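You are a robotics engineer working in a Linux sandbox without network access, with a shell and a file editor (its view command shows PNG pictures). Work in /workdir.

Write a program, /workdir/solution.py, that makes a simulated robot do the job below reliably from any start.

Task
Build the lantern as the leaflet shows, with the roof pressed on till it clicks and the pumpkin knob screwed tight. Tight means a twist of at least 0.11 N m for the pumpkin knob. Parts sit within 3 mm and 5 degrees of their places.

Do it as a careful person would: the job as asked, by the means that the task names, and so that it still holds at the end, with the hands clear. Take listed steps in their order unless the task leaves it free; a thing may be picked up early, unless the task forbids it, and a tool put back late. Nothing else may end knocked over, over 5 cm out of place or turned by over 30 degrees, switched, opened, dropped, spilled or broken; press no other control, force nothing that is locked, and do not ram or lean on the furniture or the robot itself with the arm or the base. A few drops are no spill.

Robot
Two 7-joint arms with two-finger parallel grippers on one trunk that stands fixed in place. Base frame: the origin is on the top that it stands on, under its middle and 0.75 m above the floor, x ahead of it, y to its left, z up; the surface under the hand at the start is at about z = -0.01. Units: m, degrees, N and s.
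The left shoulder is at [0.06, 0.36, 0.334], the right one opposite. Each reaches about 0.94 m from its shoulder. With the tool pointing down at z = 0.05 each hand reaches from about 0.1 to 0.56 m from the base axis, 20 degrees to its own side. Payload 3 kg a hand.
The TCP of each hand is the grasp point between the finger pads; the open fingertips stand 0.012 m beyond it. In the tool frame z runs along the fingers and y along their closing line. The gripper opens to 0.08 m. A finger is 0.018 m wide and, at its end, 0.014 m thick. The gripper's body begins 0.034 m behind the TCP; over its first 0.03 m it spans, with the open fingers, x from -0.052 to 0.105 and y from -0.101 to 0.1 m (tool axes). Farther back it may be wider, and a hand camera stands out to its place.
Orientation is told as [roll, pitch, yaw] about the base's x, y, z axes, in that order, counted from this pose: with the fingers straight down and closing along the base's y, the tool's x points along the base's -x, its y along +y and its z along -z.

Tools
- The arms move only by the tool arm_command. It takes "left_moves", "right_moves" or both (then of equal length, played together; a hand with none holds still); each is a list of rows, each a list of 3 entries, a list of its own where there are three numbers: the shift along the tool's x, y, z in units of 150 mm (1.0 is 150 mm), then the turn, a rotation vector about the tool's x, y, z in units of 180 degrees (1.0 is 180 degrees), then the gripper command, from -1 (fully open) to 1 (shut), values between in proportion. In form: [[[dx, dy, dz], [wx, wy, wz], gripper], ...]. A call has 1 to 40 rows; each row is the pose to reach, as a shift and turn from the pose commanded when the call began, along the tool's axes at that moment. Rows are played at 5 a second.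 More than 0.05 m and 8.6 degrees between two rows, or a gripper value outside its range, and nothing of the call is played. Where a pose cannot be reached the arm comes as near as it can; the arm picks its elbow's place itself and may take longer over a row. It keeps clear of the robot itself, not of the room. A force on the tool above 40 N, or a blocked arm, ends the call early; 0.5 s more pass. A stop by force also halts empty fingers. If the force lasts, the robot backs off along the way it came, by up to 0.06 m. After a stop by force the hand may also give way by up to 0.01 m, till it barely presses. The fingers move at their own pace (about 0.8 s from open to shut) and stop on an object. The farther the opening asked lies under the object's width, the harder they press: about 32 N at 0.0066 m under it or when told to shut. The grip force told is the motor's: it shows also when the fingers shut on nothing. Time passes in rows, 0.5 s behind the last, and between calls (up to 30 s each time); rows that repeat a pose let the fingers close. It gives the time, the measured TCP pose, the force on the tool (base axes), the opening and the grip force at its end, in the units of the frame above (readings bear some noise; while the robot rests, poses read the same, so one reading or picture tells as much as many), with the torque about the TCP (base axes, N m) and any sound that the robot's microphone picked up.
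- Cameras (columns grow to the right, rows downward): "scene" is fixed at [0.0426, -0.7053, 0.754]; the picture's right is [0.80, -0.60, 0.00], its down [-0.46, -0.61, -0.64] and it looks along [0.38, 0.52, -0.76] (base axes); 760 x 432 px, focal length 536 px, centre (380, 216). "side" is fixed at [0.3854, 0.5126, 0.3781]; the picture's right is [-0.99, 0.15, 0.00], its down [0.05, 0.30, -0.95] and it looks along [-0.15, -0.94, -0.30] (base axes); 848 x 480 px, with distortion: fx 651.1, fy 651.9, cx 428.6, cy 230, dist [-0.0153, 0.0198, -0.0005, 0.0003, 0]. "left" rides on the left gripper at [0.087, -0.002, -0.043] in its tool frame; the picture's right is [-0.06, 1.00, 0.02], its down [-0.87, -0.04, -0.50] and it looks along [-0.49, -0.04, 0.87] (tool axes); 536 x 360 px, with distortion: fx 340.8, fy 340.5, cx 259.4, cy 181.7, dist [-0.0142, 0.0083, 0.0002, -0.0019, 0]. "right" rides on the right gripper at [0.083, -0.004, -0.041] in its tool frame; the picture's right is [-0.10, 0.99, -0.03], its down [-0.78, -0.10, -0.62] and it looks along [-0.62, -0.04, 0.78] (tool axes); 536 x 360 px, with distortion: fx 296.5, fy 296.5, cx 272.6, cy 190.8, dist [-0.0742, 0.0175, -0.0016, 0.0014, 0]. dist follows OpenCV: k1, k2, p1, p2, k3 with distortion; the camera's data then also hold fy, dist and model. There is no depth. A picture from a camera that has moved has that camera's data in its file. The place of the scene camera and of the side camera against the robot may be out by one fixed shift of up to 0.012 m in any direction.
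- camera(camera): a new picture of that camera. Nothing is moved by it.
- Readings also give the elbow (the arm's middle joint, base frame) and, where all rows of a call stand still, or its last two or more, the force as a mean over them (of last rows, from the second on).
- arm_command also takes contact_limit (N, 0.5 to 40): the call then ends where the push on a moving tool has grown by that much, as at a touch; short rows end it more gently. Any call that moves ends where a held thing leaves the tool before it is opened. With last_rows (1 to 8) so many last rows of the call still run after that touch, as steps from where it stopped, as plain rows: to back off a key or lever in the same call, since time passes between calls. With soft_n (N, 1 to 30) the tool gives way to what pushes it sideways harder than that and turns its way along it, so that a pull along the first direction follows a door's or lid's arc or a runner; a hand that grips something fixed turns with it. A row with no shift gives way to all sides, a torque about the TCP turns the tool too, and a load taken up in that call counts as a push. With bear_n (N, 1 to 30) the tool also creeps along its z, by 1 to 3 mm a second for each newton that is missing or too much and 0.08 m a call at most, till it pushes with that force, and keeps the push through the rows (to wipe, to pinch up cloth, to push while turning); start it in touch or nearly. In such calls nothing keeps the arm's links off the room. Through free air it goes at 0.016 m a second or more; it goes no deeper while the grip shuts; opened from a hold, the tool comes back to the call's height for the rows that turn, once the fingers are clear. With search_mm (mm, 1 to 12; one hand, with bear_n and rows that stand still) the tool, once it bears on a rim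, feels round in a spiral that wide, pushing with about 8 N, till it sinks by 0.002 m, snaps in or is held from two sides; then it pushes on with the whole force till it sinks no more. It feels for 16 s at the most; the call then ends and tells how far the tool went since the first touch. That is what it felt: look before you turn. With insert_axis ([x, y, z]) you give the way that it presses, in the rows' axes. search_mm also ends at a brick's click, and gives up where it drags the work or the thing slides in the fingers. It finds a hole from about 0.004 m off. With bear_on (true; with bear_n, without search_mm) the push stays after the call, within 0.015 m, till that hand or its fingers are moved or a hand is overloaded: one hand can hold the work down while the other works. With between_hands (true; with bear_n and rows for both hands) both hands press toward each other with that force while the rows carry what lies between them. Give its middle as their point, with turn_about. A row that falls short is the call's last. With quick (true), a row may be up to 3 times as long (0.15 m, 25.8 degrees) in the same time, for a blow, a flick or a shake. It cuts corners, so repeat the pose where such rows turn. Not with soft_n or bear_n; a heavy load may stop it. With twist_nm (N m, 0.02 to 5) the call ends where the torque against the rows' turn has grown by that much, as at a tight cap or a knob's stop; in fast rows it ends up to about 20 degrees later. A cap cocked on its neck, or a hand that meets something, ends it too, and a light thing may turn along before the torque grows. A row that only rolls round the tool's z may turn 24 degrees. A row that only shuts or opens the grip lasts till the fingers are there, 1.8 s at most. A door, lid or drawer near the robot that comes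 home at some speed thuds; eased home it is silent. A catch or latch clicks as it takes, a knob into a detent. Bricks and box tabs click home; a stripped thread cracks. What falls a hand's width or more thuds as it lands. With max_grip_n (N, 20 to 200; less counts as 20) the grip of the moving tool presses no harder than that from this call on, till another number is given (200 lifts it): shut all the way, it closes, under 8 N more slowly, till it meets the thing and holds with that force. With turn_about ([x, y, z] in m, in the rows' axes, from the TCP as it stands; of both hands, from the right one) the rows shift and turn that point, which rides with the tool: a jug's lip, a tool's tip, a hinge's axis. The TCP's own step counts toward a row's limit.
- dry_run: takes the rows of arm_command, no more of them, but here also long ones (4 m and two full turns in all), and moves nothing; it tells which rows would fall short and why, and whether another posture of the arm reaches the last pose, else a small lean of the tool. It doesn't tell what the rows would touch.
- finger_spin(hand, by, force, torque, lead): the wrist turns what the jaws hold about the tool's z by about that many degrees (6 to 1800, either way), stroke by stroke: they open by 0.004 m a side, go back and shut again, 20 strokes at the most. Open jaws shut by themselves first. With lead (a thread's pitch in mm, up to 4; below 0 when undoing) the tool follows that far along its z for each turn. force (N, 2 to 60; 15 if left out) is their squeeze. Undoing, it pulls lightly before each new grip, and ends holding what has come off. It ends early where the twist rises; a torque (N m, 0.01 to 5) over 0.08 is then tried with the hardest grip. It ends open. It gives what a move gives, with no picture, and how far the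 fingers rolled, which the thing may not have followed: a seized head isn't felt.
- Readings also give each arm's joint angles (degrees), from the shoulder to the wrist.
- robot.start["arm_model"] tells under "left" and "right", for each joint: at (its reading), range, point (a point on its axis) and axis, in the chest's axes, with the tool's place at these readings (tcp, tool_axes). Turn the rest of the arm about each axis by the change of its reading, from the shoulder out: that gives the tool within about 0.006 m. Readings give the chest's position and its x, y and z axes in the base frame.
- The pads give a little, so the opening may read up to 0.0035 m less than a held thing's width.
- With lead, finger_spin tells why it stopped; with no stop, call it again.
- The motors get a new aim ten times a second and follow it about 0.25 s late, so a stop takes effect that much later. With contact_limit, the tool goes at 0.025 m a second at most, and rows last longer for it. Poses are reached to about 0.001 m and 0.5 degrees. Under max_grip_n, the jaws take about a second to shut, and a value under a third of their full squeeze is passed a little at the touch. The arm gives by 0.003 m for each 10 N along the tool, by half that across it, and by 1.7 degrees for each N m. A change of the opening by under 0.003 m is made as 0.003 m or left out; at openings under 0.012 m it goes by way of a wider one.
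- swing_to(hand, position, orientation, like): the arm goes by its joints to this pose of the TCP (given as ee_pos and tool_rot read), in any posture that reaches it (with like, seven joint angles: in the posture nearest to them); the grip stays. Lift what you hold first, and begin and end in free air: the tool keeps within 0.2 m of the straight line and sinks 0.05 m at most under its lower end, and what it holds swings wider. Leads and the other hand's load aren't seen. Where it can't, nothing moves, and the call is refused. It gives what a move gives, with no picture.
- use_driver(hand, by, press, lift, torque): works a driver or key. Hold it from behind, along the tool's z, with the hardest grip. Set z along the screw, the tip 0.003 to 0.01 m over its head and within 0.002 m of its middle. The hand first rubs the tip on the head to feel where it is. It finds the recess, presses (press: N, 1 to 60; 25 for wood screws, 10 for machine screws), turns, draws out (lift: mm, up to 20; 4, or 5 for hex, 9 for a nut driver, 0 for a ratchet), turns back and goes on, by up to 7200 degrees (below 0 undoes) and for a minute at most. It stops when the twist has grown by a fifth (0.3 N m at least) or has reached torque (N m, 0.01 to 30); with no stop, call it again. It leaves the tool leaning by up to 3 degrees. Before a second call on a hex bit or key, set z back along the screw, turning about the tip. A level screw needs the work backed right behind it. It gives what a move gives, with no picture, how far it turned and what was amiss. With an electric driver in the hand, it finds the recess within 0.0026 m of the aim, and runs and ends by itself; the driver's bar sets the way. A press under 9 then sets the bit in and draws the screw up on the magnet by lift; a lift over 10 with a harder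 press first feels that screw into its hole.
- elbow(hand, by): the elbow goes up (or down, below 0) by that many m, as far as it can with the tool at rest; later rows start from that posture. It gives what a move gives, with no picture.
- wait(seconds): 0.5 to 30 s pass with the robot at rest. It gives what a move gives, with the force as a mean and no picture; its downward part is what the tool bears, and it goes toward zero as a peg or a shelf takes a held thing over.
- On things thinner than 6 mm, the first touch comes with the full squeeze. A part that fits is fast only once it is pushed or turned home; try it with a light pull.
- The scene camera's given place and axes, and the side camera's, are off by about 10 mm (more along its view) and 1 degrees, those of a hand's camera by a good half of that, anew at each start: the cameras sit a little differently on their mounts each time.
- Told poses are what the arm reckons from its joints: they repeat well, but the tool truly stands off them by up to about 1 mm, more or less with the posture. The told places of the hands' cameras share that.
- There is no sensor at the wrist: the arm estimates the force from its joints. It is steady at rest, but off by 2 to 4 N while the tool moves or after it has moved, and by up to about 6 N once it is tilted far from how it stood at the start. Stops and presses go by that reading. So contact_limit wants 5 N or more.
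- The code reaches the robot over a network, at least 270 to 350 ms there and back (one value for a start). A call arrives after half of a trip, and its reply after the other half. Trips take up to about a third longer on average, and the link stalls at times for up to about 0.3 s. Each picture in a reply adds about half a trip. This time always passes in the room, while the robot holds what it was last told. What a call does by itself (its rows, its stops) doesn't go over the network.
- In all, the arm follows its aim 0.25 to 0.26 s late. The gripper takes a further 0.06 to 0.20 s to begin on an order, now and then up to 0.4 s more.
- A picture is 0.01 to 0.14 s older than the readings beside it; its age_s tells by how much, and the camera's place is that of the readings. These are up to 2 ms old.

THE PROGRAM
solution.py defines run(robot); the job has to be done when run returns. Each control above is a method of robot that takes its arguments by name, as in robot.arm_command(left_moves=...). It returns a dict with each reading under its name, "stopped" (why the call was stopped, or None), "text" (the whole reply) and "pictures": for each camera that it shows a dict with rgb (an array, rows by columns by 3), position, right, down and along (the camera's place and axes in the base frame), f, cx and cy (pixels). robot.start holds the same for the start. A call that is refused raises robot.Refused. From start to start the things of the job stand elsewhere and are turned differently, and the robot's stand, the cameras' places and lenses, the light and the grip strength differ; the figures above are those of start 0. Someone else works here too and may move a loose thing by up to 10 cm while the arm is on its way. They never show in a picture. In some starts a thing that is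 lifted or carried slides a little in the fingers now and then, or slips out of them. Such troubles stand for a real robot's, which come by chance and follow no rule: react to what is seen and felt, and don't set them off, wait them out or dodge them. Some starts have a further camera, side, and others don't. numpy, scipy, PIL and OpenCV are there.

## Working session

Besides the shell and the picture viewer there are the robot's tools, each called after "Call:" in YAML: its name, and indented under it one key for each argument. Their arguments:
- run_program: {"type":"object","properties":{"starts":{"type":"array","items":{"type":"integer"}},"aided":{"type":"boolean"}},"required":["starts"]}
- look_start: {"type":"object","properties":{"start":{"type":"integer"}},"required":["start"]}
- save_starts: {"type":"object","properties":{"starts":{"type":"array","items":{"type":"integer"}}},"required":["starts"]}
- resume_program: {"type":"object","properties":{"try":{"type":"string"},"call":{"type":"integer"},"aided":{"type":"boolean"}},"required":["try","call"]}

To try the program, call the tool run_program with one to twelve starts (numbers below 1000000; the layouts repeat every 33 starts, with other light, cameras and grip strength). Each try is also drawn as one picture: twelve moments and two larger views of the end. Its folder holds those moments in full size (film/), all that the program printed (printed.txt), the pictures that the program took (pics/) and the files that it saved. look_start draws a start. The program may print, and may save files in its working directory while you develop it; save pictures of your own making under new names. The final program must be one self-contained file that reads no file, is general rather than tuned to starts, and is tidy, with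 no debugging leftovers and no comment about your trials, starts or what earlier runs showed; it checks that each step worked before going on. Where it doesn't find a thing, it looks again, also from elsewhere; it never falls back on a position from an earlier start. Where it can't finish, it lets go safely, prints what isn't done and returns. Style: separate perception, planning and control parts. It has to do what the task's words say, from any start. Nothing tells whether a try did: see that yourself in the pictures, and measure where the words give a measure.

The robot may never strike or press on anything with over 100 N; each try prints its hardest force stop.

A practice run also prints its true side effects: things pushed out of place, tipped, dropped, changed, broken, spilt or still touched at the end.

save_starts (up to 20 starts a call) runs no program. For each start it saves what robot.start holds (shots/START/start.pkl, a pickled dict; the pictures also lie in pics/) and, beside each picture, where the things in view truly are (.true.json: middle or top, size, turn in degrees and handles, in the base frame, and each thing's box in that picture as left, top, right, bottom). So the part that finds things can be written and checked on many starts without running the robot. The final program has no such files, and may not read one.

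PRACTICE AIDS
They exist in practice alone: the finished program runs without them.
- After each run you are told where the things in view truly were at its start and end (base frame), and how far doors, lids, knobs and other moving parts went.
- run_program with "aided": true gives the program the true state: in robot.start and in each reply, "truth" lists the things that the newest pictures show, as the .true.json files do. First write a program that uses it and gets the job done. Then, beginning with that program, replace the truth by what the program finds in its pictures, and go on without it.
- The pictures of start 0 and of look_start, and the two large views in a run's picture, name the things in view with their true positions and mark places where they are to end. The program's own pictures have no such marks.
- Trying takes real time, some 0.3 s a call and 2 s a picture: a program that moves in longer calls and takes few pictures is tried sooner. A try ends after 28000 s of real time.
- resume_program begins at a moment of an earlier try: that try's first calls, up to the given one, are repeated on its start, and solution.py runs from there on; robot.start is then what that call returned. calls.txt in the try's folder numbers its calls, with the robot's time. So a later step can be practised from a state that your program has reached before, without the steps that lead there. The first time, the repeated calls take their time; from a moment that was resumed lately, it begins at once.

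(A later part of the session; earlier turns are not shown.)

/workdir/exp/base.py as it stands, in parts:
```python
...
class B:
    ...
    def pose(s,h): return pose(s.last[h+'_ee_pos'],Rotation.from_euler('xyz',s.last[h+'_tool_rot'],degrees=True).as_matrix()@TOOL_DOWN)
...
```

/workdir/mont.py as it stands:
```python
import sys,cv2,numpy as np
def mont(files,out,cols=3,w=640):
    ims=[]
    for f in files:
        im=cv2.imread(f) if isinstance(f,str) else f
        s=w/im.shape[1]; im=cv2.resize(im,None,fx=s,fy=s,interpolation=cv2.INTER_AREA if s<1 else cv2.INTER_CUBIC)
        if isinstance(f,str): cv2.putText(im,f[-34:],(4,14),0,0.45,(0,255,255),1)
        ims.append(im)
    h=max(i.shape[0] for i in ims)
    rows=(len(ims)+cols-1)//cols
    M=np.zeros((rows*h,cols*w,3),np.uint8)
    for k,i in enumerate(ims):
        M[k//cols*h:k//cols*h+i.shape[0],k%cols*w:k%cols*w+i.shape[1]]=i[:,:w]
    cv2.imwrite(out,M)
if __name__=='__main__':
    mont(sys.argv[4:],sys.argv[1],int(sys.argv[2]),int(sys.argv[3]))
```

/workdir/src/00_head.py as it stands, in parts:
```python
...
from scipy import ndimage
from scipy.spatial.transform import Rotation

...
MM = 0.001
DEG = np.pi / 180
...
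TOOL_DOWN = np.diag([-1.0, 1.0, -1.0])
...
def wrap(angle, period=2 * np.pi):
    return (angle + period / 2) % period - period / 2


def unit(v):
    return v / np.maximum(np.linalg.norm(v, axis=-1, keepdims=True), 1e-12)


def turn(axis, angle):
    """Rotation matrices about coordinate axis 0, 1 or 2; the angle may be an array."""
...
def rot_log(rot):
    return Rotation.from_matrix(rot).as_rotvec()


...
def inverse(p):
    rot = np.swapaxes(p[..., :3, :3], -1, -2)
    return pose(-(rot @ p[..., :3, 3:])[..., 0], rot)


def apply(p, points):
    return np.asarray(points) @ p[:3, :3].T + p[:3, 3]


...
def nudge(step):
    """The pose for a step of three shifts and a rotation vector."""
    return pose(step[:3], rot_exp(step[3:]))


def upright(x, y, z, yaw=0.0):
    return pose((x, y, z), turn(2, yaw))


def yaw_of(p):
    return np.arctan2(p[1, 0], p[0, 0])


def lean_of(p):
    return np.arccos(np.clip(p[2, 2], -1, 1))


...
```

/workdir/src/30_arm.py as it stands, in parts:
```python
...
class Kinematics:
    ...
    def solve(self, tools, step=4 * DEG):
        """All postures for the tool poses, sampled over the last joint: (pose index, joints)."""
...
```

Call:
run_program:
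  starts: [2]
  aided: true

```text
start 2: the program ran to its end; ended at 168 s after 104 calls; force stops 0; side effects: none; picture: runs/005_start2/film.png
truly, at the start (base frame, m): lantern frame middle [0.328, -0.143, 0.039], turned -30.0 degrees; battery candle middle [0.143, -0.075, 0.028], turned 46.0 degrees; orange pane middle [0.27, 0.025, 0.037], turned 84.0 degrees; green pane middle [0.366, 0.015, 0.037], turned 84.0 degrees; purple pane middle [0.407, 0.01, 0.037], turned -96.0 degrees; yellow pane middle [0.316, 0.02, 0.037], turned -96.0 degrees; lantern roof middle [0.332, -0.311, 0.024], turned -100.0 degrees; pumpkin knob middle [0.176, -0.197, 0.007], turned 163.0 degrees; lantern leaflet middle [0.593, -0.085, 0.125], turned -77.0 degrees; skeleton arm middle [0.316, -0.529, 0.088], turned -84.0 degrees; skeleton leaflet middle [0.527, -0.667, 0.125], turned -79.0 degrees; thumb knob middle [0.417, 0.125, 0.012], turned 98.0 degrees; limb holder middle [0.272, -0.537, 0.028], turned -84.0 degrees; pane holder middle [0.341, 0.018, 0.002], turned -96.0 degrees; sweet dish middle [0.435, 0.253, 0.007], turned 97.0 degrees; green spider leg middle [0.337, 0.211, 0.025], turned -84.0 degrees
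truly, at the end (base frame, m): lantern frame middle [0.328, -0.143, 0.039], turned -30.0 degrees; battery candle middle [0.143, -0.075, 0.028], turned 46.0 degrees; orange pane middle [0.27, 0.025, 0.037], turned 84.0 degrees; green pane middle [0.366, 0.015, 0.037], turned 84.0 degrees; purple pane middle [0.407, 0.01, 0.037], turned -96.0 degrees; yellow pane middle [0.316, 0.02, 0.037], turned -96.0 degrees; lantern roof middle [0.332, -0.311, 0.024], turned -100.0 degrees; pumpkin knob middle [0.176, -0.197, 0.007], turned 163.0 degrees; pane holder middle [0.341, 0.018, 0.002], turned -96.0 degrees; thumb knob middle [0.417, 0.125, 0.012], turned 98.0 degrees; lantern leaflet middle [0.593, -0.085, 0.125], turned -77.0 degrees; green spider leg middle [0.337, 0.211, 0.025], turned -84.0 degrees; skeleton arm middle [0.316, -0.529, 0.088], turned -84.0 degrees; green spider leg middle [0.295, 0.207, 0.025], turned -84.0 degrees; green spider leg middle [0.253, 0.203, 0.025], turned -84.0 degrees; green spider leg middle [0.211, 0.198, 0.025], turned -84.0 degrees
  ] [37.4, 1.8, 14.9, 151.8, -24.1, 23.5, -95.9] F [1.9, -0.4, -0.5] [0.14, 0.22, -0.02] g 0.0801 0.1 {'stops so far': 1}
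move left 133.1 [0.3567 0.0441 0.1343] err [ 0.3 -0.6 -0.3] [-0.04  0.13 -0.13] [29.8, 2.9, 14.7, 150.2, 42.3, 28.5, -113.4] F [-0.8, -2.2, -0.5] [0.04, -0.01, 0.04] g 0.0801 0.0 {'stops so far': 1}
move left 136.6 [0.3294 0.0377 0.1365] err [ 0.  -0.5 -0.4] [ 0.17  0.1  -0.2 ] [34.5, -0.4, 19.0, 160.8, 20.7, 5.2, -27.0] F [0.6, -1.0, -0.6] [0.24, 0.12, -0.13] g 0.0801 0.1 {'stops so far': 1}
move left 139.6 [ 0.3799 -0.0006  0.2504] err [-0.1 -0.6  0.4] [-0.1  0.2 -0.1] [25.4, -5.3, 22.9, 137.4, 3.1, 47.6, 46.0] F [0.7, -0.4, -1.5] [0.04, 0.15, -0.09] g 0.0801 0.1 {'stops so far': 1}
swing right 142.7 [ 0.5099 -0.3604  0.4665] err [ 0.1 -0.2 -0.2] [-0.1 -0.1 -0.2] [-0.6, -20.1, 0.5, 120.1, 0.1, 79.9, 0.1] F [2.0, -0.6, -0.9] [0.17, 0.46, 0.1] g 0.0801 0.0 {'stops so far': 1}
swing right 146.7 [ 0.3803 -0.2799  0.2604] err [0.3 0.1 0.4] [ 0.1  -0.11  0.14] [25.0, -31.3, -36.6, 163.8, 44.1, 58.8, -125.6] F [1.8, 1.1, -1.3] [0.21, 0.26, 0.26] g 0.0801 0.0 {'stops so far': 1}
wait right 148.1 [ 0.3804 -0.2799  0.2603] err [0.4 0.1 0.3] [-0.   0.   0.2] [25.0, -31.3, -36.6, 163.8, 44.1, 58.8, -125.5] F [2.0, 0.7, -1.2] [0.2, 0.24, 0.3] g 0.0801 0.0 {'stops so far': 1}
move left 149.7 [ 0.3799 -0.0006  0.2502] err [-0.1 -0.6  0.2] [-0.2  0.1 -0.3] [25.4, -5.3, 22.9, 137.4, 3.1, 47.5, 45.8] F [0.7, -0.4, -1.4] [0.06, 0.16, -0.09] g 0.0801 0.1 {'stops so far': 1}
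move left 153.5 [ 0.3799 -0.0005  0.2495] err [-0.1 -0.5 -0.5] [-0.28  0.   -0.1 ] [27.5, -5.3, 20.8, 137.6, 2.7, 47.2, 1.2] F [-0.3, 0.1, -0.2] [-0.04, 0.06, -0.1] g 0.0801 0.0 {'stops so far': 1}
move left 156.6 [ 0.3799 -0.0005  0.2494] err [-0.1 -0.5 -0.6] [-0.2  0.2 -0. ] [29.6, -5.1, 18.7, 137.4, 2.6, 47.4, -43.6] F [0.2, -1.2, 0.8] [-0.03, 0.01, -0.03] g 0.0801 0.1 {'stops so far': 1}
move left 160.2 [ 0.38   -0.0006  0.2496] err [ 0.  -0.6 -0.4] [-0.21 -0.07 -0.3 ] [31.6, -5.1, 16.8, 137.6, 2.1, 47.2, -88.4] F [-1.1, -1.2, 0.4] [0.14, -0.25, -0.06] g 0.0801 0.1 {'stops so far': 1}
move left 163.4 [ 0.3801 -0.0005  0.2494] err [ 0.1 -0.5 -0.6] [-0.2  0.1  0. ] [33.5, -5.0, 14.8, 137.5, 2.0, 47.2, -133.2] F [-1.7, -0.4, -0.1] [0.14, -0.17, -0.31] g 0.0801 0.0 {'stops so far': 1}
move left 167.1 [ 0.3801 -0.0005  0.2493] err [ 0.1 -0.5 -0.7] [-0.21  0.21 -0.3 ] [35.4, -4.9, 12.8, 137.4, 1.9, 47.4, -178.3] F [-0.5, -0.3, -0.6] [0.04, -0.02, -0.02] g 0.0801 0.0 {'stops so far': 1}
```

```bash
cd /workdir; head -36 runs/005_start2/printed.txt | cut -c1-330 | sed 's/g 0.0801 0..//; s/{.stops so far.: 1}//' | awk 'NR<12 || /stopped/'; ls runs/005_start2 | tr '\n' ' '; python3 mont.py v/m1.jpg 4 480 runs/005_start2/p{16,17,18,19,21,22,23,26,27,28,30,31,35,37,38,40}_*.png
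```

```text
swing right 2.4 [ 0.426  -0.494   0.6615] err [-0.4 -0.4  0.5] [ 0.12 -0.26  0.2 ] [-16.8, -20.2, -2.4, 90.1, -0.7, 109.8, 0.5] F [2.2, -0.2, -0.5] [0.25, 0.47, 0.01]  
swing right 4.8 [ 0.2222 -0.3602  0.8437] err [-0.4 -0.   0.2] [ 0.  -0.  -0.1] [-0.7, -20.0, 0.2, 44.9, 0.3, 150.1, -0.2] F [2.3, -0.3, -1.1] [0.1, 0.45, -0.02]  
move left 7.3 [ 0.3279 -0.1431  0.2501] err [-0.1 -0.1  0.1] [ 0.1 -0.1  0.1] [42.3, 9.6, 20.3, 119.7, -4.4, 51.4, 65.1] F [-0.2, 0.3, 0.4] [-0.01, -0.07, -0.03]  
wait left 8.6 [ 0.3279 -0.1431  0.25  ] err [-0.1 -0.1  0. ] [0. 0. 0.] [42.2, 9.6, 20.3, 119.8, -4.2, 51.3, 64.9] F [-0.2, 0.4, 0.3] [-0.01, -0.08, 0.01]  
wait left 9.9 [ 0.3279 -0.1431  0.25  ] err [-0.1 -0.1  0. ] [0. 0. 0.] [42.2, 9.6, 20.3, 119.8, -4.3, 51.3, 64.9] F [-0.3, 0.4, 0.3] [-0.01, -0.08, 0.01]  
wait left 11.3 [ 0.3279 -0.1431  0.25  ] err [-0.1 -0.1  0. ] [0. 0. 0.] [42.2, 9.6, 20.3, 119.8, -4.3, 51.3, 64.9] F [-0.3, 0.4, 0.3] [-0.01, -0.09, 0.01]  
move left 14.8 [ 0.3279 -0.1431  0.1301] err [-0.1 -0.1  0.1] [ 0.04 -0.14  0.1 ] [41.0, 22.4, 20.9, 122.9, -13.4, 36.7, 41.3] F [0.0, -0.4, 1.0] [-0.04, 0.11, 0.03]  
wait left 16.2 [ 0.3279 -0.1431  0.1302] err [-0.1 -0.1  0.2] [ 0.04 -0.14  0.2 ] [41.0, 22.4, 20.9, 122.9, -13.3, 36.7, 41.3] F [0.0, -0.4, 0.9] [-0.04, 0.11, 0.03]  
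move left 19.1 [ 0.3283 -0.143   0.1303] err [0.3 0.  0.3] [-0.03  0.1   0.2 ] [33.3, 23.9, 28.6, 122.6, -18.4, 37.6, -0.3] F [0.6, 0.2, 1.1] [0.1, 0.04, -0.08]  
wait left 20.4 [ 0.3283 -0.143   0.1303] err [0.3 0.  0.3] [-0.03  0.1   0.2 ] [33.3, 23.9, 28.6, 122.6, -18.4, 37.6, -0.3] F [0.6, 0.2, 1.1] [0.11, 0.05, -0.08]  
move left 23.4 [ 0.3282 -0.1424  0.1299] err [ 0.2  0.6 -0.1] [ 0.12 -0.19 -0.  ] [25.7, 26.0, 36.2, 122.3, -24.6, 38.9, -41.3] F [-1.0, 0.1, 0.4] [-0.03, -0.17, 0.13]  
calls.txt film film.png log.pkl p00_frame.png p01_s.png p02_s.png p03_frame.png p04_frame.png p05_frame.png p06_frame.png p07_frame.png p08_frame.png p09_frame.png p10_frame.png p11_frame.png p12_frame.png p13_frame.png p14_frame.png p15_roof.png p16_roof.png p17_roof.png p18_roof.png p19_roof.png p20_knob.png p21_knob.png p22_knob.png p23_knob.png p24_knob.png p25_candle.png p26_candle.png p27_candle.png p28_candle.png p29_candle.png p30_holder.png p31_holder.png p32_holder.png p33_holder.png p34_holder.png p35_hand.png p36_s.png p37_hand.png p38_hand.png p39_s.png p40_hand.png p41_hand.png p42_s.png p43_hand.png pics printed.txt solution.py 
```

View /workdir/v/m1.jpg

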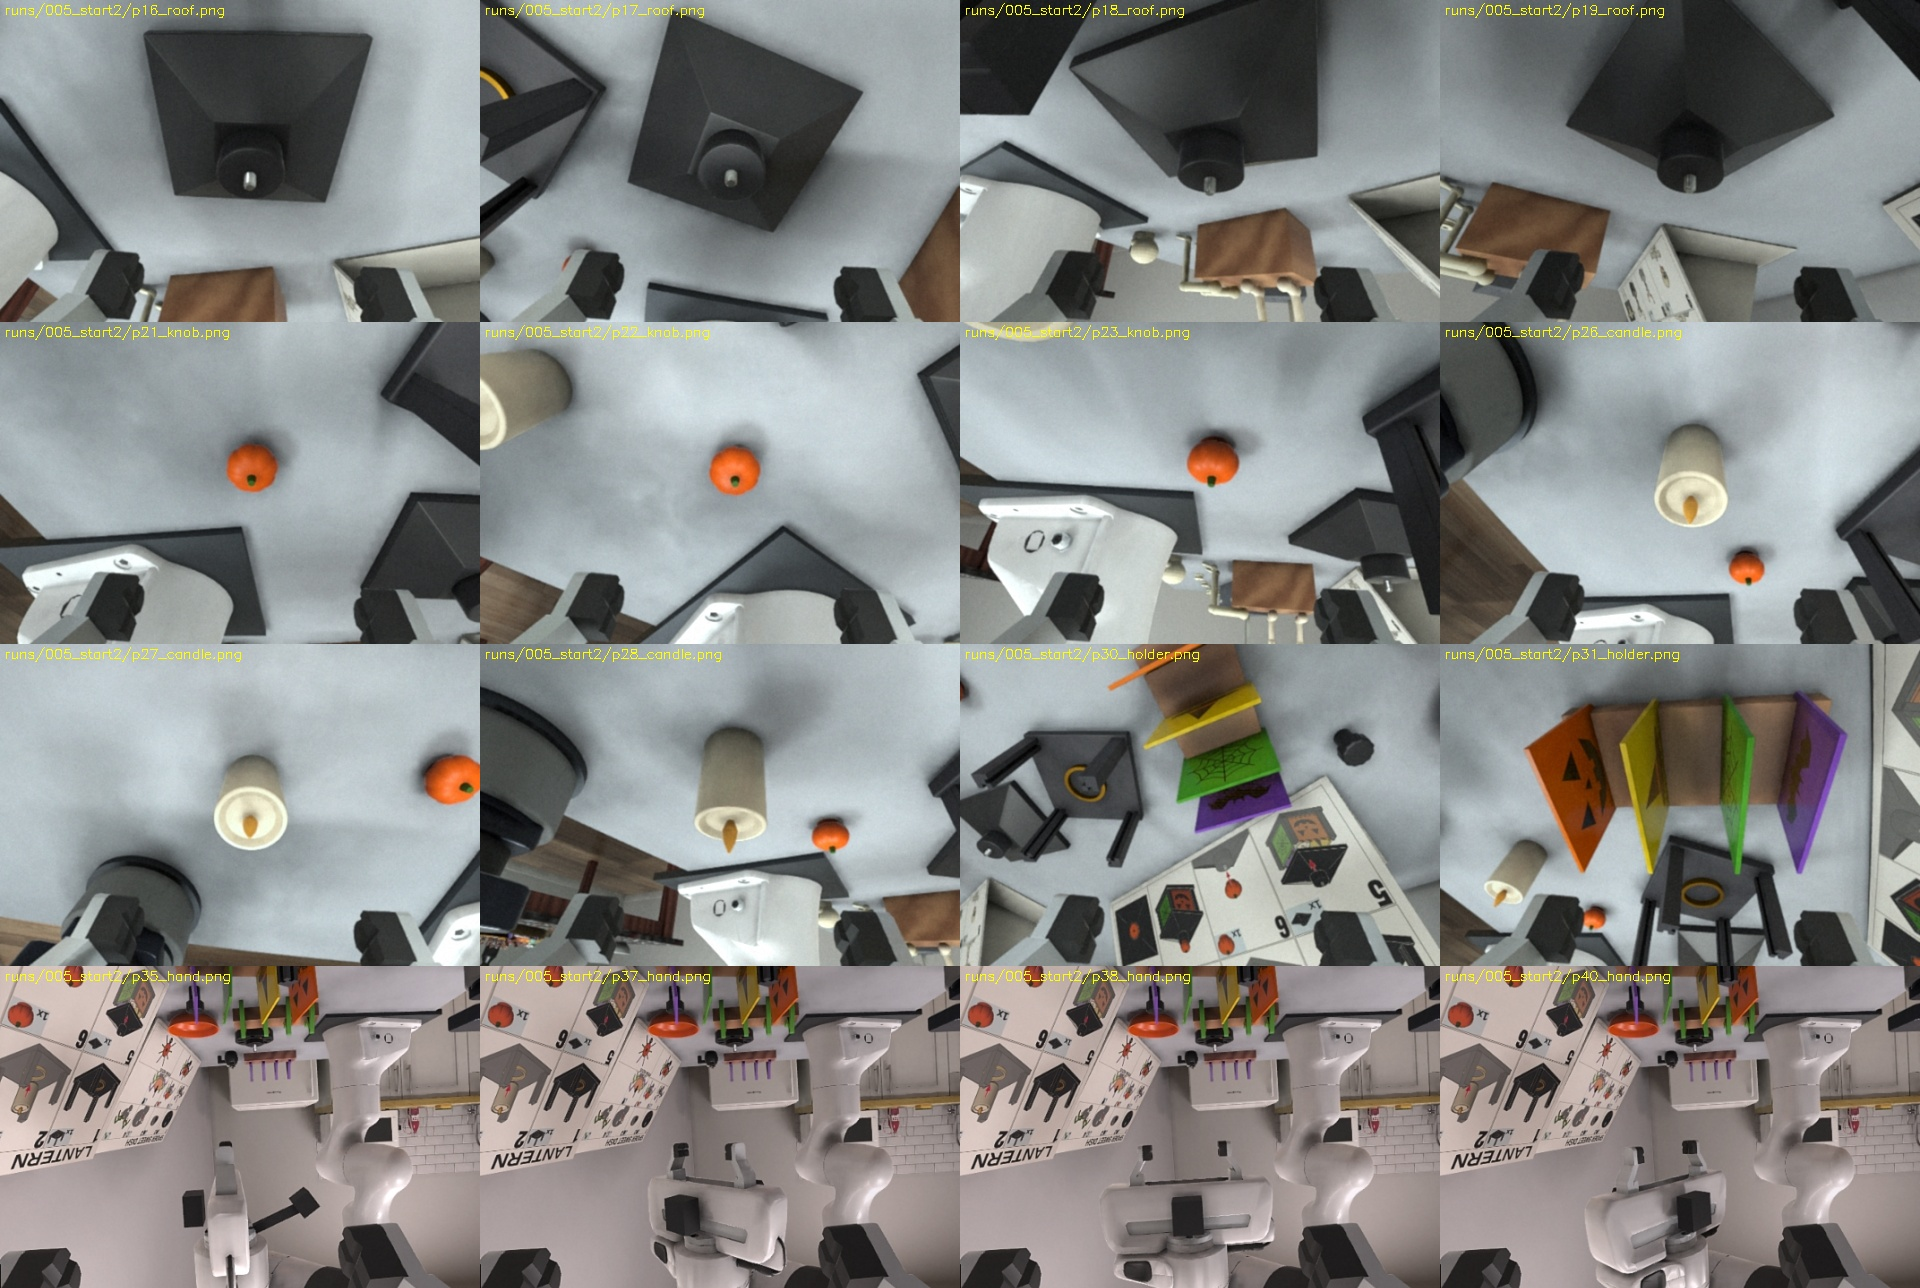

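```bash
cd /workdir; grep -n -m2 -B1 "stops so far" runs/005_start2/printed.txt | cut -c1-600
cat > src/10_shapes.py <<'E'
class Solid:
    """A convex piece of a part, with its colour."""

    def __init__(self, colour, corners):
        self.colour, self.corners = colour, np.asarray(corners, float)
        hull = ConvexHull(self.corners)
        self.planes = np.unique(hull.equations.round(7), axis=0)
        face, k = np.nonzero(hull.neighbors > np.arange(len(hull.simplices))[:, None])
        sides = np.stack([hull.equations[face], hull.equations[hull.neighbors[face, k]]], 1)
        ends = np.stack([hull.simplices[face, (k + 1) % 3], hull.simplices[face, (k + 2) % 3]], 1)
        bent = (sides[:, 0, :3] * sides[:, 1, :3]).sum(1) < 1 - 1e-7
        self.sides, self.edges = sides[bent], self.corners[ends[bent]]

    def outline(self, eye, spacing):
        """Points of the outline as seen from the eye, and the outward direction at each."""
        facing = self.sides @ np.append(eye, 1) > 0
        rim = facing[:, 0] != facing[:, 1]
        start, along = self.edges[rim, 0], self.edges[rim, 1] - self.edges[rim, 0]
        normal = np.cross(along, unit(start - eye))
        length = np.linalg.norm(normal, axis=1)
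        normal = unit(normal) * np.sign((normal * self.sides[rim, :, :3].sum(1)).sum(1))[:, None]
        marks = np.arange(spacing / 2, length.sum(), spacing)
        edge = np.searchsorted(np.cumsum(length), marks).clip(0, len(length) - 1)
        share = 1 - (np.cumsum(length)[edge] - marks) / length[edge]
        return start[edge] + share[:, None] * along[edge], normal[edge]

    def entry(self, eye, points):
        """Where the rays to the points enter the solid, as a share of the way (inf: nowhere)."""
        height = self.planes @ np.append(eye, 1)
        rate = (points - eye) @ self.planes[:, :3].T + 1e-15
        share = -height / rate
        first = np.where(rate < 0, share, 0).max(1)
        last = np.where(rate > 0, share, np.inf).min(1)
        return np.where(first < last, first, np.inf)


class Shape:
    """A part as a set of solids. Its origin is the middle of its foot, with z up."""

    def __init__(self, *solids):
        self.solids = solids
        corners = np.vstack([s.corners for s in solids])
        self.low, self.high = corners.min(0), corners.max(0)
        self.middle = (self.low + self.high) / 2
        self.radius = np.linalg.norm(corners - self.middle, axis=1).max()

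    def first_hit(self, eye, points):
        """For each ray: the share of the way at which it meets the shape, and the colour there."""
        shares = np.array([s.entry(eye, points) for s in self.solids])
        return shares.min(0), np.array([s.colour for s in self.solids])[shares.argmin(0)]

    def hides(self, eye, points):
        near = np.linalg.norm(np.cross(unit(points - eye), self.middle - eye), axis=1) < self.radius
        near[near] = self.first_hit(eye, points[near])[0] < 1
        return near

    def outline(self, eye, spacing, rim):
        """The visible colour borders: points, outward directions and the colours inside."""
        pieces = [s.outline(eye, spacing) for s in self.solids]
        points, outward = (np.vstack(x) for x in zip(*pieces))
        colours = np.concatenate([np.full(len(p[0]), s.colour) for p, s in zip(pieces, self.solids)])
        for beside in (0.05 * rim, rim):
            share, colour = self.first_hit(eye, points + beside * outward)
            shown = np.isinf(share) | ((share > 0.98) & (colour != colours))
            points, outward, colours = points[shown], outward[shown], colours[shown]
        return points, outward, colours


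def block(colour, xs, ys, zs, yaw=0.0):
    return Solid(colour, np.array(list(itertools.product(xs, ys, zs))) @ turn(2, yaw).T)


def turned(colour, profile, sides=32):
    """A solid of revolution from (radius, height) pairs."""
    angles = np.arange(sides) * 2 * np.pi / sides
    return Solid(colour, [(r * np.cos(a), r * np.sin(a), z) for r, z in profile for a in angles])


def squared(colour, profile):
    """A solid with a square section from (half width, height) pairs."""
    return Solid(colour, [(x * w, y * w, z) for w, z in profile for x in (-1, 1) for y in (-1, 1)])


E
sed -i 's/^from scipy.spatial.transform import Rotation/from scipy.spatial import ConvexHull\nfrom scipy.spatial.transform import Rotation/' src/00_head.py
cat > t4.py <<'E'
import pickle
for f in ('00_head','10_shapes','30_arm'): exec(open(f'src/{f}.py').read())
from mont import mont
L=pickle.load(open('runs/005_start2/log.pkl','rb'))
ims=[]
for i,(cx,cy),r in [(23,(281,160),50),(28,(400,200),40),(28,(280,165),85),(18,(280,180),70),(17,(280,175),70),(21,(281,160),50)]:
    ims.append(L[i][2]['rgb'][cy-r:cy+r,cx-r:cx+r,::-1].copy())
ims.append(L[35][2]['rgb'][180:360,190:370,::-1].copy())
ims.append(L[38][2]['rgb'][150:360,150:360,::-1].copy())
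for k in (3,4): ims[k]=(255*(ims[k]/255.)**0.6).astype(np.uint8)
mont(ims,'v/m1.jpg',4,480)
E
python3 t4.py
```

```text
44-move left 113.9 [ 0.155  -0.055   0.1058] err [ 0.  -0.7  0. ] [0.01 0.21 0.03] [86.4, 6.9, -4.5, 152.3, 69.5, 13.7, -105.0] F [-1.7, -1.2, -1.3] [-0.11, -0.13, 0.27] g 0.0801 0.1 
45:move left 118.6 [ 0.1443 -0.0578  0.1049] err [10.4  1.5 -2.7] [ -2.53   0.39 -28.7 ] [47.5, 9.1, 35.3, 159.3, 28.7, -4.4, -35.8] F [1.1, 0.8, -0.1] [-0.01, 0.17, 0.16] g 0.0801 0.2 {'stopped': "stopped in row 6 (left hand): the arm was blocked (arm near the robot's body); the commanded pose is now the measured one", 'stops so far': 1, 'stopped in row 6 (left hand)': "the arm was blocked (arm near the robot's body); the commanded pose is now the measured one"}
46:move left 122.1 [0.3409 0.0181 0.2115] err [-0.1  0.1 -0.5] [-0.27 -0.07 -0.  ] [37.1, -7.4, 13.7, 146.9, 2.8, 40.1, 18.4] F [0.5, -0.4, 0.0] [-0.16, -0.12, 0.0] g 0.0801 0.1 {'stops so far': 1}
```

View /workdir/v/m1.jpg

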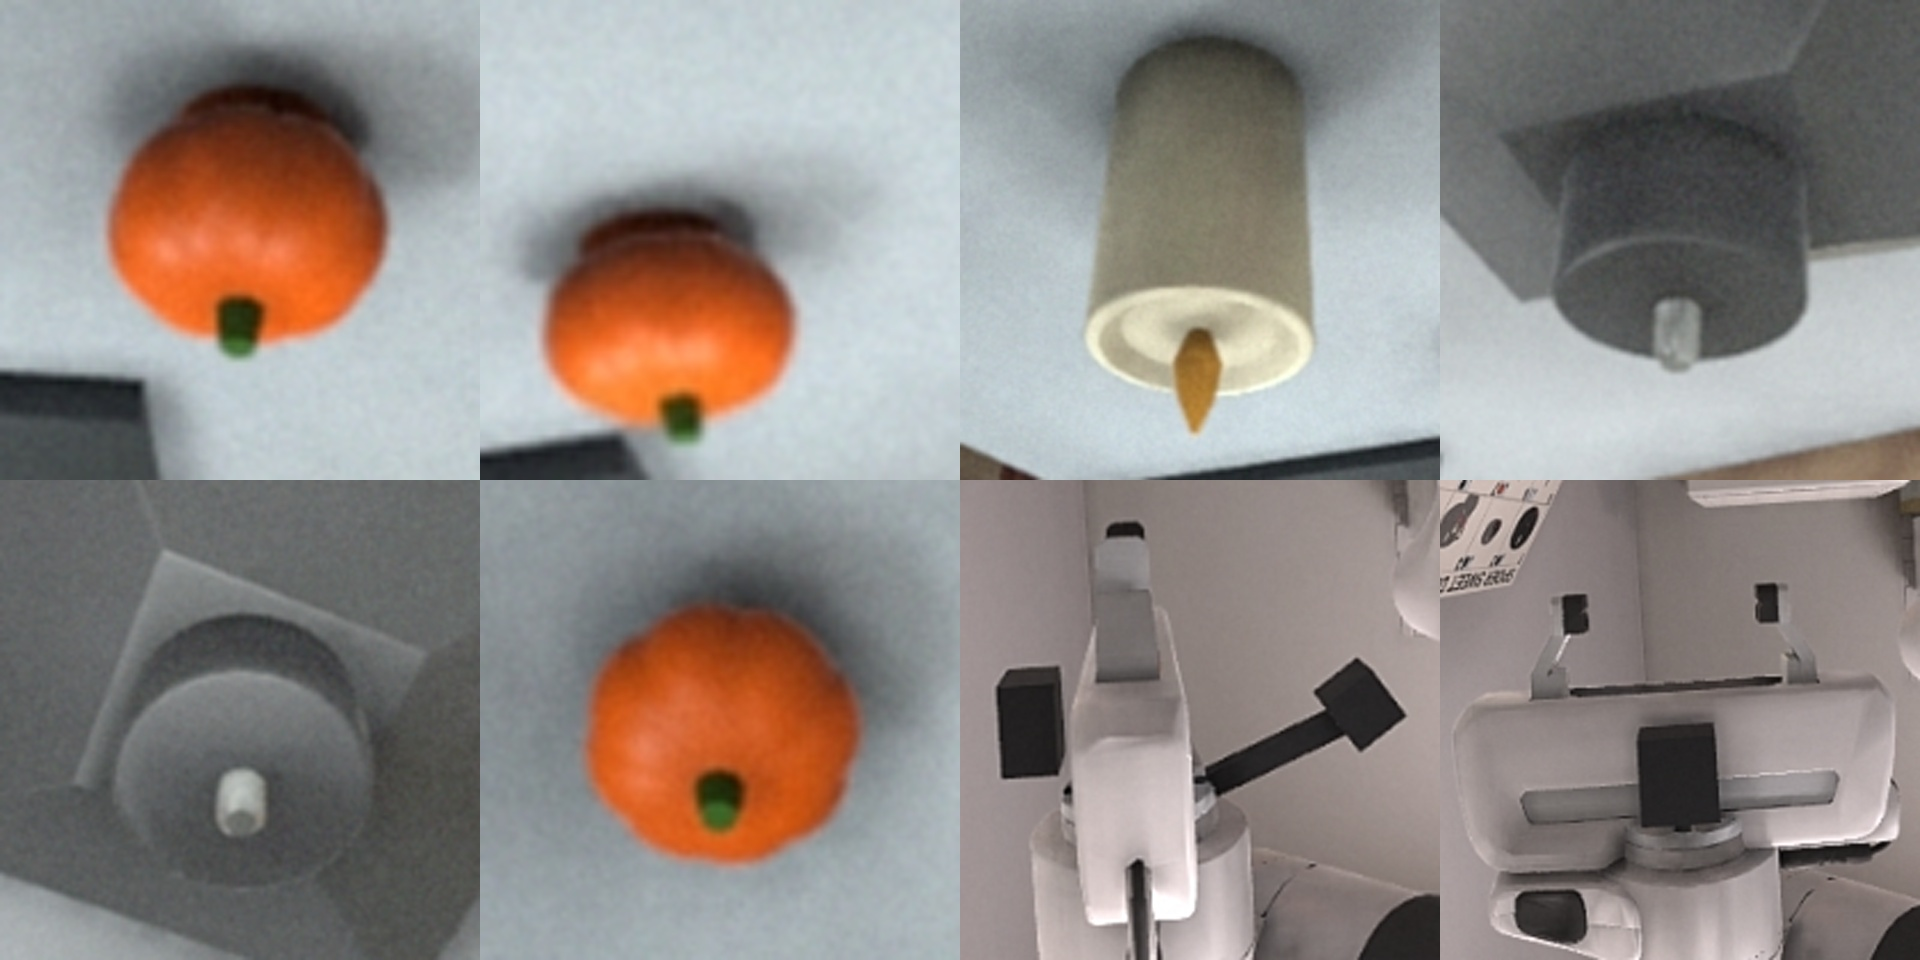

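```bash
cd /workdir; cat > src/20_view.py <<'E'
# ======================================================================================
# PERCEPTION
# ======================================================================================

def ramp(x, zero, one):
    return np.clip((x - zero) / (one - zero), 0, 1)


def sample(image, pixels, border=cv2.BORDER_REPLICATE):
    """Bilinear look-up at an array of (column, row) pairs."""
    flat = np.asarray(pixels, np.float32).reshape(-1, 2)
    grid = np.pad(flat, ((0, -len(flat) % 256 or 256), (0, 0))).reshape(-1, 256, 2)
    values = cv2.remap(image, grid, None, cv2.INTER_LINEAR, borderMode=border)
    return values.reshape((-1,) + image.shape[2:])[:len(flat)].reshape(pixels.shape[:-1] + image.shape[2:])


class View:
    """One picture, undistorted and balanced so that the table top is (1, 1, 1)."""

    # colour: (hue, hue tolerance, least saturation, most saturation)
    HUES = {ORANGE: (19, 13, 0.62, 2), YELLOW: (47, 13, 0.55, 2), GREEN: (100, 32, 0.38, 2),
            PURPLE: (275, 32, 0.33, 2), CREAM: (45, 25, 0.13, 0.5), GOLD: (42, 22, 0.45, 2),
            WOOD: (27, 15, 0.33, 0.85)}

    def __init__(self, picture, camera, tool=None):
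        self.camera, self.tool = camera, tool
        self.lens = np.array([[picture["f"], 0, picture["cx"] - 0.5],
                              [0, picture.get("fy", picture["f"]), picture["cy"] - 0.5], [0, 0, 1]])
        axes = np.stack([picture["right"], picture["down"], picture["along"]], axis=1)
        self.told = pose(picture["position"], Rotation.from_matrix(axes).as_matrix())
        self.height, self.width = picture["rgb"].shape[:2]
        maps = cv2.initUndistortRectifyMap(self.lens, np.asarray(picture.get("dist", np.zeros(5)), float),
                                           None, self.lens, (self.width, self.height), cv2.CV_32FC1)
        self.raw = cv2.remap(np.asarray(picture["rgb"], np.uint8), *maps, cv2.INTER_CUBIC,
                             borderMode=cv2.BORDER_REPLICATE)
        self.white = self._table_colour()
        self.balls = np.zeros((0, 4))
        self.cache = {}

    def _table_colour(self):
        pixels = np.stack(np.meshgrid(np.arange(2, self.width, 4), np.arange(2, self.height, 4)), -1)
        colours = cv2.blur(self.raw, (4, 4))[2::4, 2::4].reshape(-1, 3).astype(float)
        spots = self.on_level(self.told, pixels.reshape(-1, 2), 0.0)
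        top = colours.max(1)
        grey = (np.ptp(colours, axis=1) < 0.3 * top) & (top > 0.55 * np.percentile(top, 80))
        table = grey & (abs(spots[:, 0] - 0.27) < 0.18) & (abs(spots[:, 1]) < 0.7)
        chosen = next(m for m in (table, grey, top >= 0) if m.sum() > 300)
        return np.median(colours[chosen], axis=0).clip(10).astype(np.float32)

    def image(self):
        if "image" not in self.cache:
            self.cache["image"] = cv2.GaussianBlur(self.raw / self.white, (0, 0), 0.6)
        return self.cache["image"]

    def likeness(self, colour):
        """For each pixel, from 0 to 1, how much it looks like the colour."""
        if colour not in self.cache:
            hue, saturation, value = cv2.split(cv2.cvtColor(self.image(), cv2.COLOR_RGB2HSV))
            if colour == BLACK:
                like = ramp(value, 0.9, 0.45) * ramp(saturation * value, 0.2, 0.1)
            elif colour == STEEL:
                like = ramp(value, 0.35, 0.9) * ramp(saturation, 0.35, 0.2)
            else:
                middle, tolerance, least, most = self.HUES[colour]
                like = (ramp(abs(wrap(hue - middle, 360)), 1.25 * tolerance, 0.75 * tolerance)
                        * ramp(saturation, 0.7 * least, 1.2 * least)
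                        * ramp(saturation, 1.15 * most, 0.9 * most) * ramp(value, 0.1, 0.22))
            self.cache[colour] = like.astype(np.float32)
        return self.cache[colour]

    def project(self, camera, points):
        """Pixels of the points, and whether they lie in the picture."""
        local = (points - camera[:3, 3]) @ camera[:3, :3]
        pixels = local[..., :2] / np.maximum(local[..., 2:], 0.01) * np.diag(self.lens)[:2] + self.lens[:2, 2]
        inside = ((local[..., 2] > 0.02) & (pixels > 3).all(-1)
                  & (pixels < (self.width - 4, self.height - 4)).all(-1))
        return pixels, inside

    def rays(self, camera, pixels):
        plane = (pixels - self.lens[:2, 2]) / np.diag(self.lens)[:2]
        return plane @ camera[:3, :2].T + camera[:3, 2]

    def on_level(self, camera, pixels, z):
        rays = self.rays(camera, pixels)
        return camera[:3, 3] + rays * (z - camera[2, 3]) / np.minimum(rays[..., 2:], -0.01)

    def robot_hides(self, eye, points):
        return balls_hide(self.balls, eye, points)

    def borders(self, pixels, normals, colours, reach):
        """Looks along each normal for the border of the colour inside: (offset, confidence)."""
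        steps = np.arange(-reach - 3, reach + 3.1, 0.5)
        line = pixels[:, None] + steps[:, None] * normals[:, None]
        across = (normals[:, ::-1] * (1.2, -1.2))[:, None]
        band = np.stack([line - across, line, line + across])
        profile = sample(self.image(), band).mean(0)
        like = np.zeros(line.shape[:2])
        for colour in np.unique(colours):
            like[colours == colour] = sample(self.likeness(colour), band[:, colours == colour]).mean(0)
        slope = np.linalg.norm(profile[:, 6:-4] - profile[:, 4:-6], axis=2)
        before, here, after = slope[:, :-2], slope[:, 1:-1], slope[:, 2:]
        contrast = np.maximum(like[:, 1:-11], like[:, 3:-9]) - np.minimum(like[:, 9:-3], like[:, 11:-1])
        strength = ramp(contrast, 0.05, 0.5) * here / (here + 0.08) * ((here >= before) & (here > after))
        best = (strength * np.exp(-0.7 * (steps[6:-6] / reach) ** 2)).argmax(1)
        before, here, after, strength = (x[np.arange(len(best)), best] for x in (before, here, after, strength))
        fine = 0.25 * (after - before) / np.maximum(2 * here - before - after, 1e-6)
        return steps[6:-6][best] + fine.clip(-0.5, 0.5), strength


def balls_hide(balls, eye, points):
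    """Whether any of the balls (x, y, z, radius) lies between the eye and each point."""
    centres = balls[:, :3] - eye
    reach = np.linalg.norm(points - eye, axis=-1, keepdims=True)
    along = ((points - eye) / reach) @ centres.T
    aside = (centres ** 2).sum(1) - along ** 2
    return ((aside < balls[:, 3] ** 2) & (along > 0.03) & (along < reach)).any(-1)


E
cat > src/12_parts.py <<'E'
BLACK, STEEL, ORANGE, YELLOW, GREEN, PURPLE, CREAM, GOLD, WOOD = range(9)
E
cat > dims.py <<'E'
import pickle,sys
for f in ('00_head','10_shapes','12_parts','20_view','30_arm'): exec(open(f'src/{f}.py').read())
from mont import mont
np.set_printoptions(suppress=True,linewidth=200)
def frame(p):
    hb,tb,po,pi_,rib,top,ro,ri,rz=p*MM
    S=[squared(BLACK,[(hb,0),(hb,tb)]),turned(GOLD,[(ro,rz-.0003),(ro,rz)],64),turned(BLACK,[(ri,rz),(ri,rz+1e-5)],64)]
    for k in range(4):
        y=k*np.pi/2
        S.append(block(BLACK,(pi_,po),(pi_,po),(tb,top),y))
        for a in ((po-.004,po),(pi_-.0035,pi_+.0005)):
            S.append(block(BLACK,(rib,pi_),a,(tb,top),y)); S.append(block(BLACK,a,(rib,pi_),(tb,top),y))
    return Shape(*S)
def roof(p):
    hb,te,ht,zt,rb,zb,rs,zs=p*MM
    return Shape(squared(BLACK,[(hb,0),(hb,te),(ht,zt)]),turned(BLACK,[(rb,zt),(rb,zb)]),turned(STEEL,[(rs,zb),(rs,zs)],16))
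def candle(p):
    r,h,rf,zf,zt=p*MM
    return Shape(turned(CREAM,[(r,0),(r,h)]),turned(GOLD,[(.002,h-.002),(rf,zf),(.0007,zt)],12))
def knob(p):
    r,zc,hz,rf,rs,zt=p*MM
    return Shape(turned(ORANGE,[(r*np.cos(a),zc+hz*np.sin(a)) for a in np.linspace(-1.2,1.2,9)],24),turned(ORANGE,[(rf,0),(rf,.006)],24),turned(GREEN,[(rs,.022),(rs*.8,zt)],12))
def pane(c):
    def f(p):
        w,t,h=p*MM
        return Shape(block(c,(-w/2,w/2),(-t/2,t/2),(0,h)))
    return f
def holder(p):
    w,l,h=p*MM
    return Shape(block(WOOD,(-w/2,w/2),(-l/2,l/2),(0,h)))
L=pickle.load(open(sys.argv[1]+'/log.pkl','rb'))
T={t['name']:t for t in L[0][4]}
views=[View(l[2],l[1]) for l in L if l[1]=='left']
for v,l in zip(views,[l for l in L if l[1]=='left']):
    P=pose(l[3]['left_ee_pos'],Rotation.from_euler('xyz',l[3]['left_tool_rot'],degrees=True).as_matrix()@TOOL_DOWN)
    v.balls=np.array([[*apply(P,[0,s*y,z]),.018] for s in(-1,1) for y,z in((.045,0),(.052,-.02))]); v.tag=l[0]
objs=[]
for n,f,p in [('lantern frame',frame,[58,10,55,45,41,92,24,20,16]),('lantern roof',roof,[61,8,20,36,17,54,2.5,62]),('battery candle',candle,[19,55,3.5,60,71]),('pumpkin knob',knob,[15.3,13,11,10,2.3,29]),('pane holder',holder,[80,176,18])]+[(n+' pane',pane(c),[89,3,77]) for n,c in(('orange',ORANGE),('green',GREEN),('purple',PURPLE),('yellow',YELLOW))]:
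    t=T[n]; objs.append(dict(n=n,f=f,p=np.array(p,float),p0=np.array(p,float),P=upright(*t['centre'][:2],t['foot_top_z'][0],t['yaw']*DEG)))
mount=np.eye(4); jit=np.zeros((len(views),6))
off=6+6*len(views)
for o in objs: o['i']=off; off+=6+len(o['p'])
for it,reach in enumerate([20,14,10,6,4,3,3,2,2,2,2]):
    H=np.zeros((off,off));g=np.zeros(off); dbg=[]; stats={}
    for o in objs: o['s']=o['f'](o['p']); o['ds']=[o['f'](o['p']+0.1*e) for e in np.eye(len(o['p']))] if it>3 else []
    for k,v in enumerate(views):
        C=v.told@mount@nudge(jit[k]); im=cv2.resize(v.raw[...,::-1],None,fx=2,fy=2,interpolation=cv2.INTER_CUBIC)
        for o in objs:
            eye=apply(inverse(o['P']),C[:3,3]); px=np.linalg.norm(eye-o['s'].middle)/v.lens[0,0]
            pl,nl,col=o['s'].outline(eye,4*px,1.5*px)
            pw=apply(o['P'],pl); uv,ok=v.project(C,pw); ok&=~v.robot_hides(C[:3,3],pw)
            for o2 in objs:
                if o2 is not o: I=inverse(o2['P']); ok&=~o2['s'].hides(apply(I,C[:3,3]),apply(I,pw))
            if ok.sum()<5: continue
            pl,nl,col,pw,uv=pl[ok],nl[ok],col[ok],pw[ok],uv[ok]
            pc=apply(inverse(C),pw); nc=nl@o['P'][:3,:3].T@C[:3,:3]
            sc=v.lens[0,0]/pc[:,2]/np.linalg.norm(nc[:,:2],axis=1); n2=unit(nc[:,:2])
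            r,w=v.borders(uv,n2,col,reach)
            J=np.zeros((len(r),off)); Jc=-np.hstack([nc,np.cross(pc,nc)]); J[:,:6]=Jc; J[:,6+6*k:12+6*k]=Jc
            J[:,o['i']:o['i']+6]=np.hstack([nl,np.cross(pl,nl)])
            if o['ds']:
                sup=np.array([(nl@s.corners.T).max(1) for s in o['s'].solids]); dist=np.array([(pl@s.planes[:,:3].T+s.planes[:,3]).max(1) for s in o['s'].solids]); own=(abs(sup-(pl*nl).sum(1))+abs(dist)).argmin(0)
                for j,ds in enumerate(o['ds']):
                    s2=np.array([(nl@s.corners.T).max(1) for s in ds.solids]); J[:,o['i']+6+j]=(s2-sup)[own,np.arange(len(r))]/0.1
            J*=sc[:,None]; ww=w/(1+(r/(reach/4))**2)
            H+=J.T@(J*ww[:,None]); g+=J.T@(ww*r)
            stats.setdefault(o['n'],[]).append(np.c_[r,w])
            for a,b,c in zip(uv,r,w): cv2.circle(im,tuple((a*2+.5).round().astype(int)),1,(0,255,0) if abs(b)<1 and c>.15 else (0,0,255),-1)
        dbg.append(im)
    H[:6,:6]+=np.eye(6)*1e4
    pj=np.tile([1/.0003**2]*3+[1/.001**2]*3,len(views)); i=np.arange(6,6+6*len(views)); H[i,i]+=pj; g[i]-=pj*jit.ravel()
    for o in objs:
        i=o['i']+np.arange(6); H[i,i]+=[1e4,1e4,1e4,1e2 if o['n'].endswith('pane') else 1e12,1e12,1e12 if o['n'][0] in 'b' or 'knob' in o['n'] else 1e2]
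        i=o['i']+6+np.arange(len(o['p'])); H[i,i]+=1
    d=np.linalg.solve(H,g); mount=mount@nudge(d[:6]); jit+=d[6:6+6*len(views)].reshape(-1,6)
    for o in objs: o['P']=o['P']@nudge(d[o['i']:o['i']+6]); o['p']+=d[o['i']+6:o['i']+6+len(o['p'])]
print('mount',(mount[:3,3]/MM).round(2),(rot_log(mount[:3,:3])/DEG).round(2),'jit',(jit[:,:3].std(0)/MM).round(2),(jit[:,3:].std(0)/DEG).round(3))
for o in objs:
    s=np.vstack(stats[o['n']]); ok=(s[:,1]>.15)&(abs(s[:,0])<1)
    print(o['n'],(apply(o['P'],o['s'].middle)/MM).round(1),round(o['P'][2,3]/MM,1),round(yaw_of(o['P'])/DEG,2),round(lean_of(o['P'])/DEG,1),T[o['n']]['centre'],o['p'].round(2),'supp %.2f rms %.2f'%(ok.mean(),s[ok,0].std()))
pickle.dump(([v.told@mount@nudge(j) for v,j in zip(views,jit)],{o['n']:o['P'] for o in objs},[(v.raw,v.lens) for v in views]),open('v/fit.pkl','wb'))
mont([dbg[int(i)] for i in sys.argv[2:]],'v/m1.jpg',2,900)
E
time python3 dims.py runs/005_start2 2 16 26 29
```

```text
mount [-0.59 -3.75  1.31] [-0.55 -0.09 -0.47] jit [0.09 0.12 0.11] [0.018 0.015 0.017]
lantern frame [ 328.2 -143.3   39.2] -6.1 -29.55 0.0 [0.328, -0.143, 0.039] [57.67 11.53 54.84 44.68 41.26 90.31 23.63 19.62 19.45] supp 0.87 rms 0.23
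lantern roof [ 331.7 -310.6   23.1] -7.6 -100.16 0.0 [0.332, -0.311, 0.024] [60.8   9.71 19.74 33.25 17.54 52.34  2.62 61.41] supp 0.89 rms 0.21
battery candle [143.3 -74.7  28.1] -6.7 46.0 0.0 [0.143, -0.075, 0.028] [18.81 54.82  4.33 59.4  69.73] supp 0.90 rms 0.35
pumpkin knob [ 175.7 -197.1    6.8] -7.3 163.0 0.0 [0.176, -0.197, 0.007] [15.76 13.15 12.    9.81  2.59 28.14] supp 0.90 rms 0.36
pane holder [341.1  17.8   1.4] -7.5 -96.01 0.0 [0.341, 0.018, 0.002] [ 79.53 175.67  17.71] supp 0.93 rms 0.27
orange pane [270.3  25.2  37.4] -0.6 84.0 3.2 [0.27, 0.025, 0.037] [88.15  2.84 76.07] supp 0.86 rms 0.27
green pane [366.1  15.1  38. ] 0.3 83.95 3.2 [0.366, 0.015, 0.037] [88.35  2.82 75.51] supp 0.86 rms 0.31
purple pane [407.5  10.7  37.9] 0.3 -96.09 3.2 [0.407, 0.01, 0.037] [88.16  2.76 75.28] supp 0.90 rms 0.34
yellow pane [315.9  20.4  38.2] 0.8 -96.07 3.3 [0.316, 0.02, 0.037] [88.46  2.89 74.94] supp 0.96 rms 0.27
real	0m14.283s
user	0m26.607s
sys	0m0.736s
```

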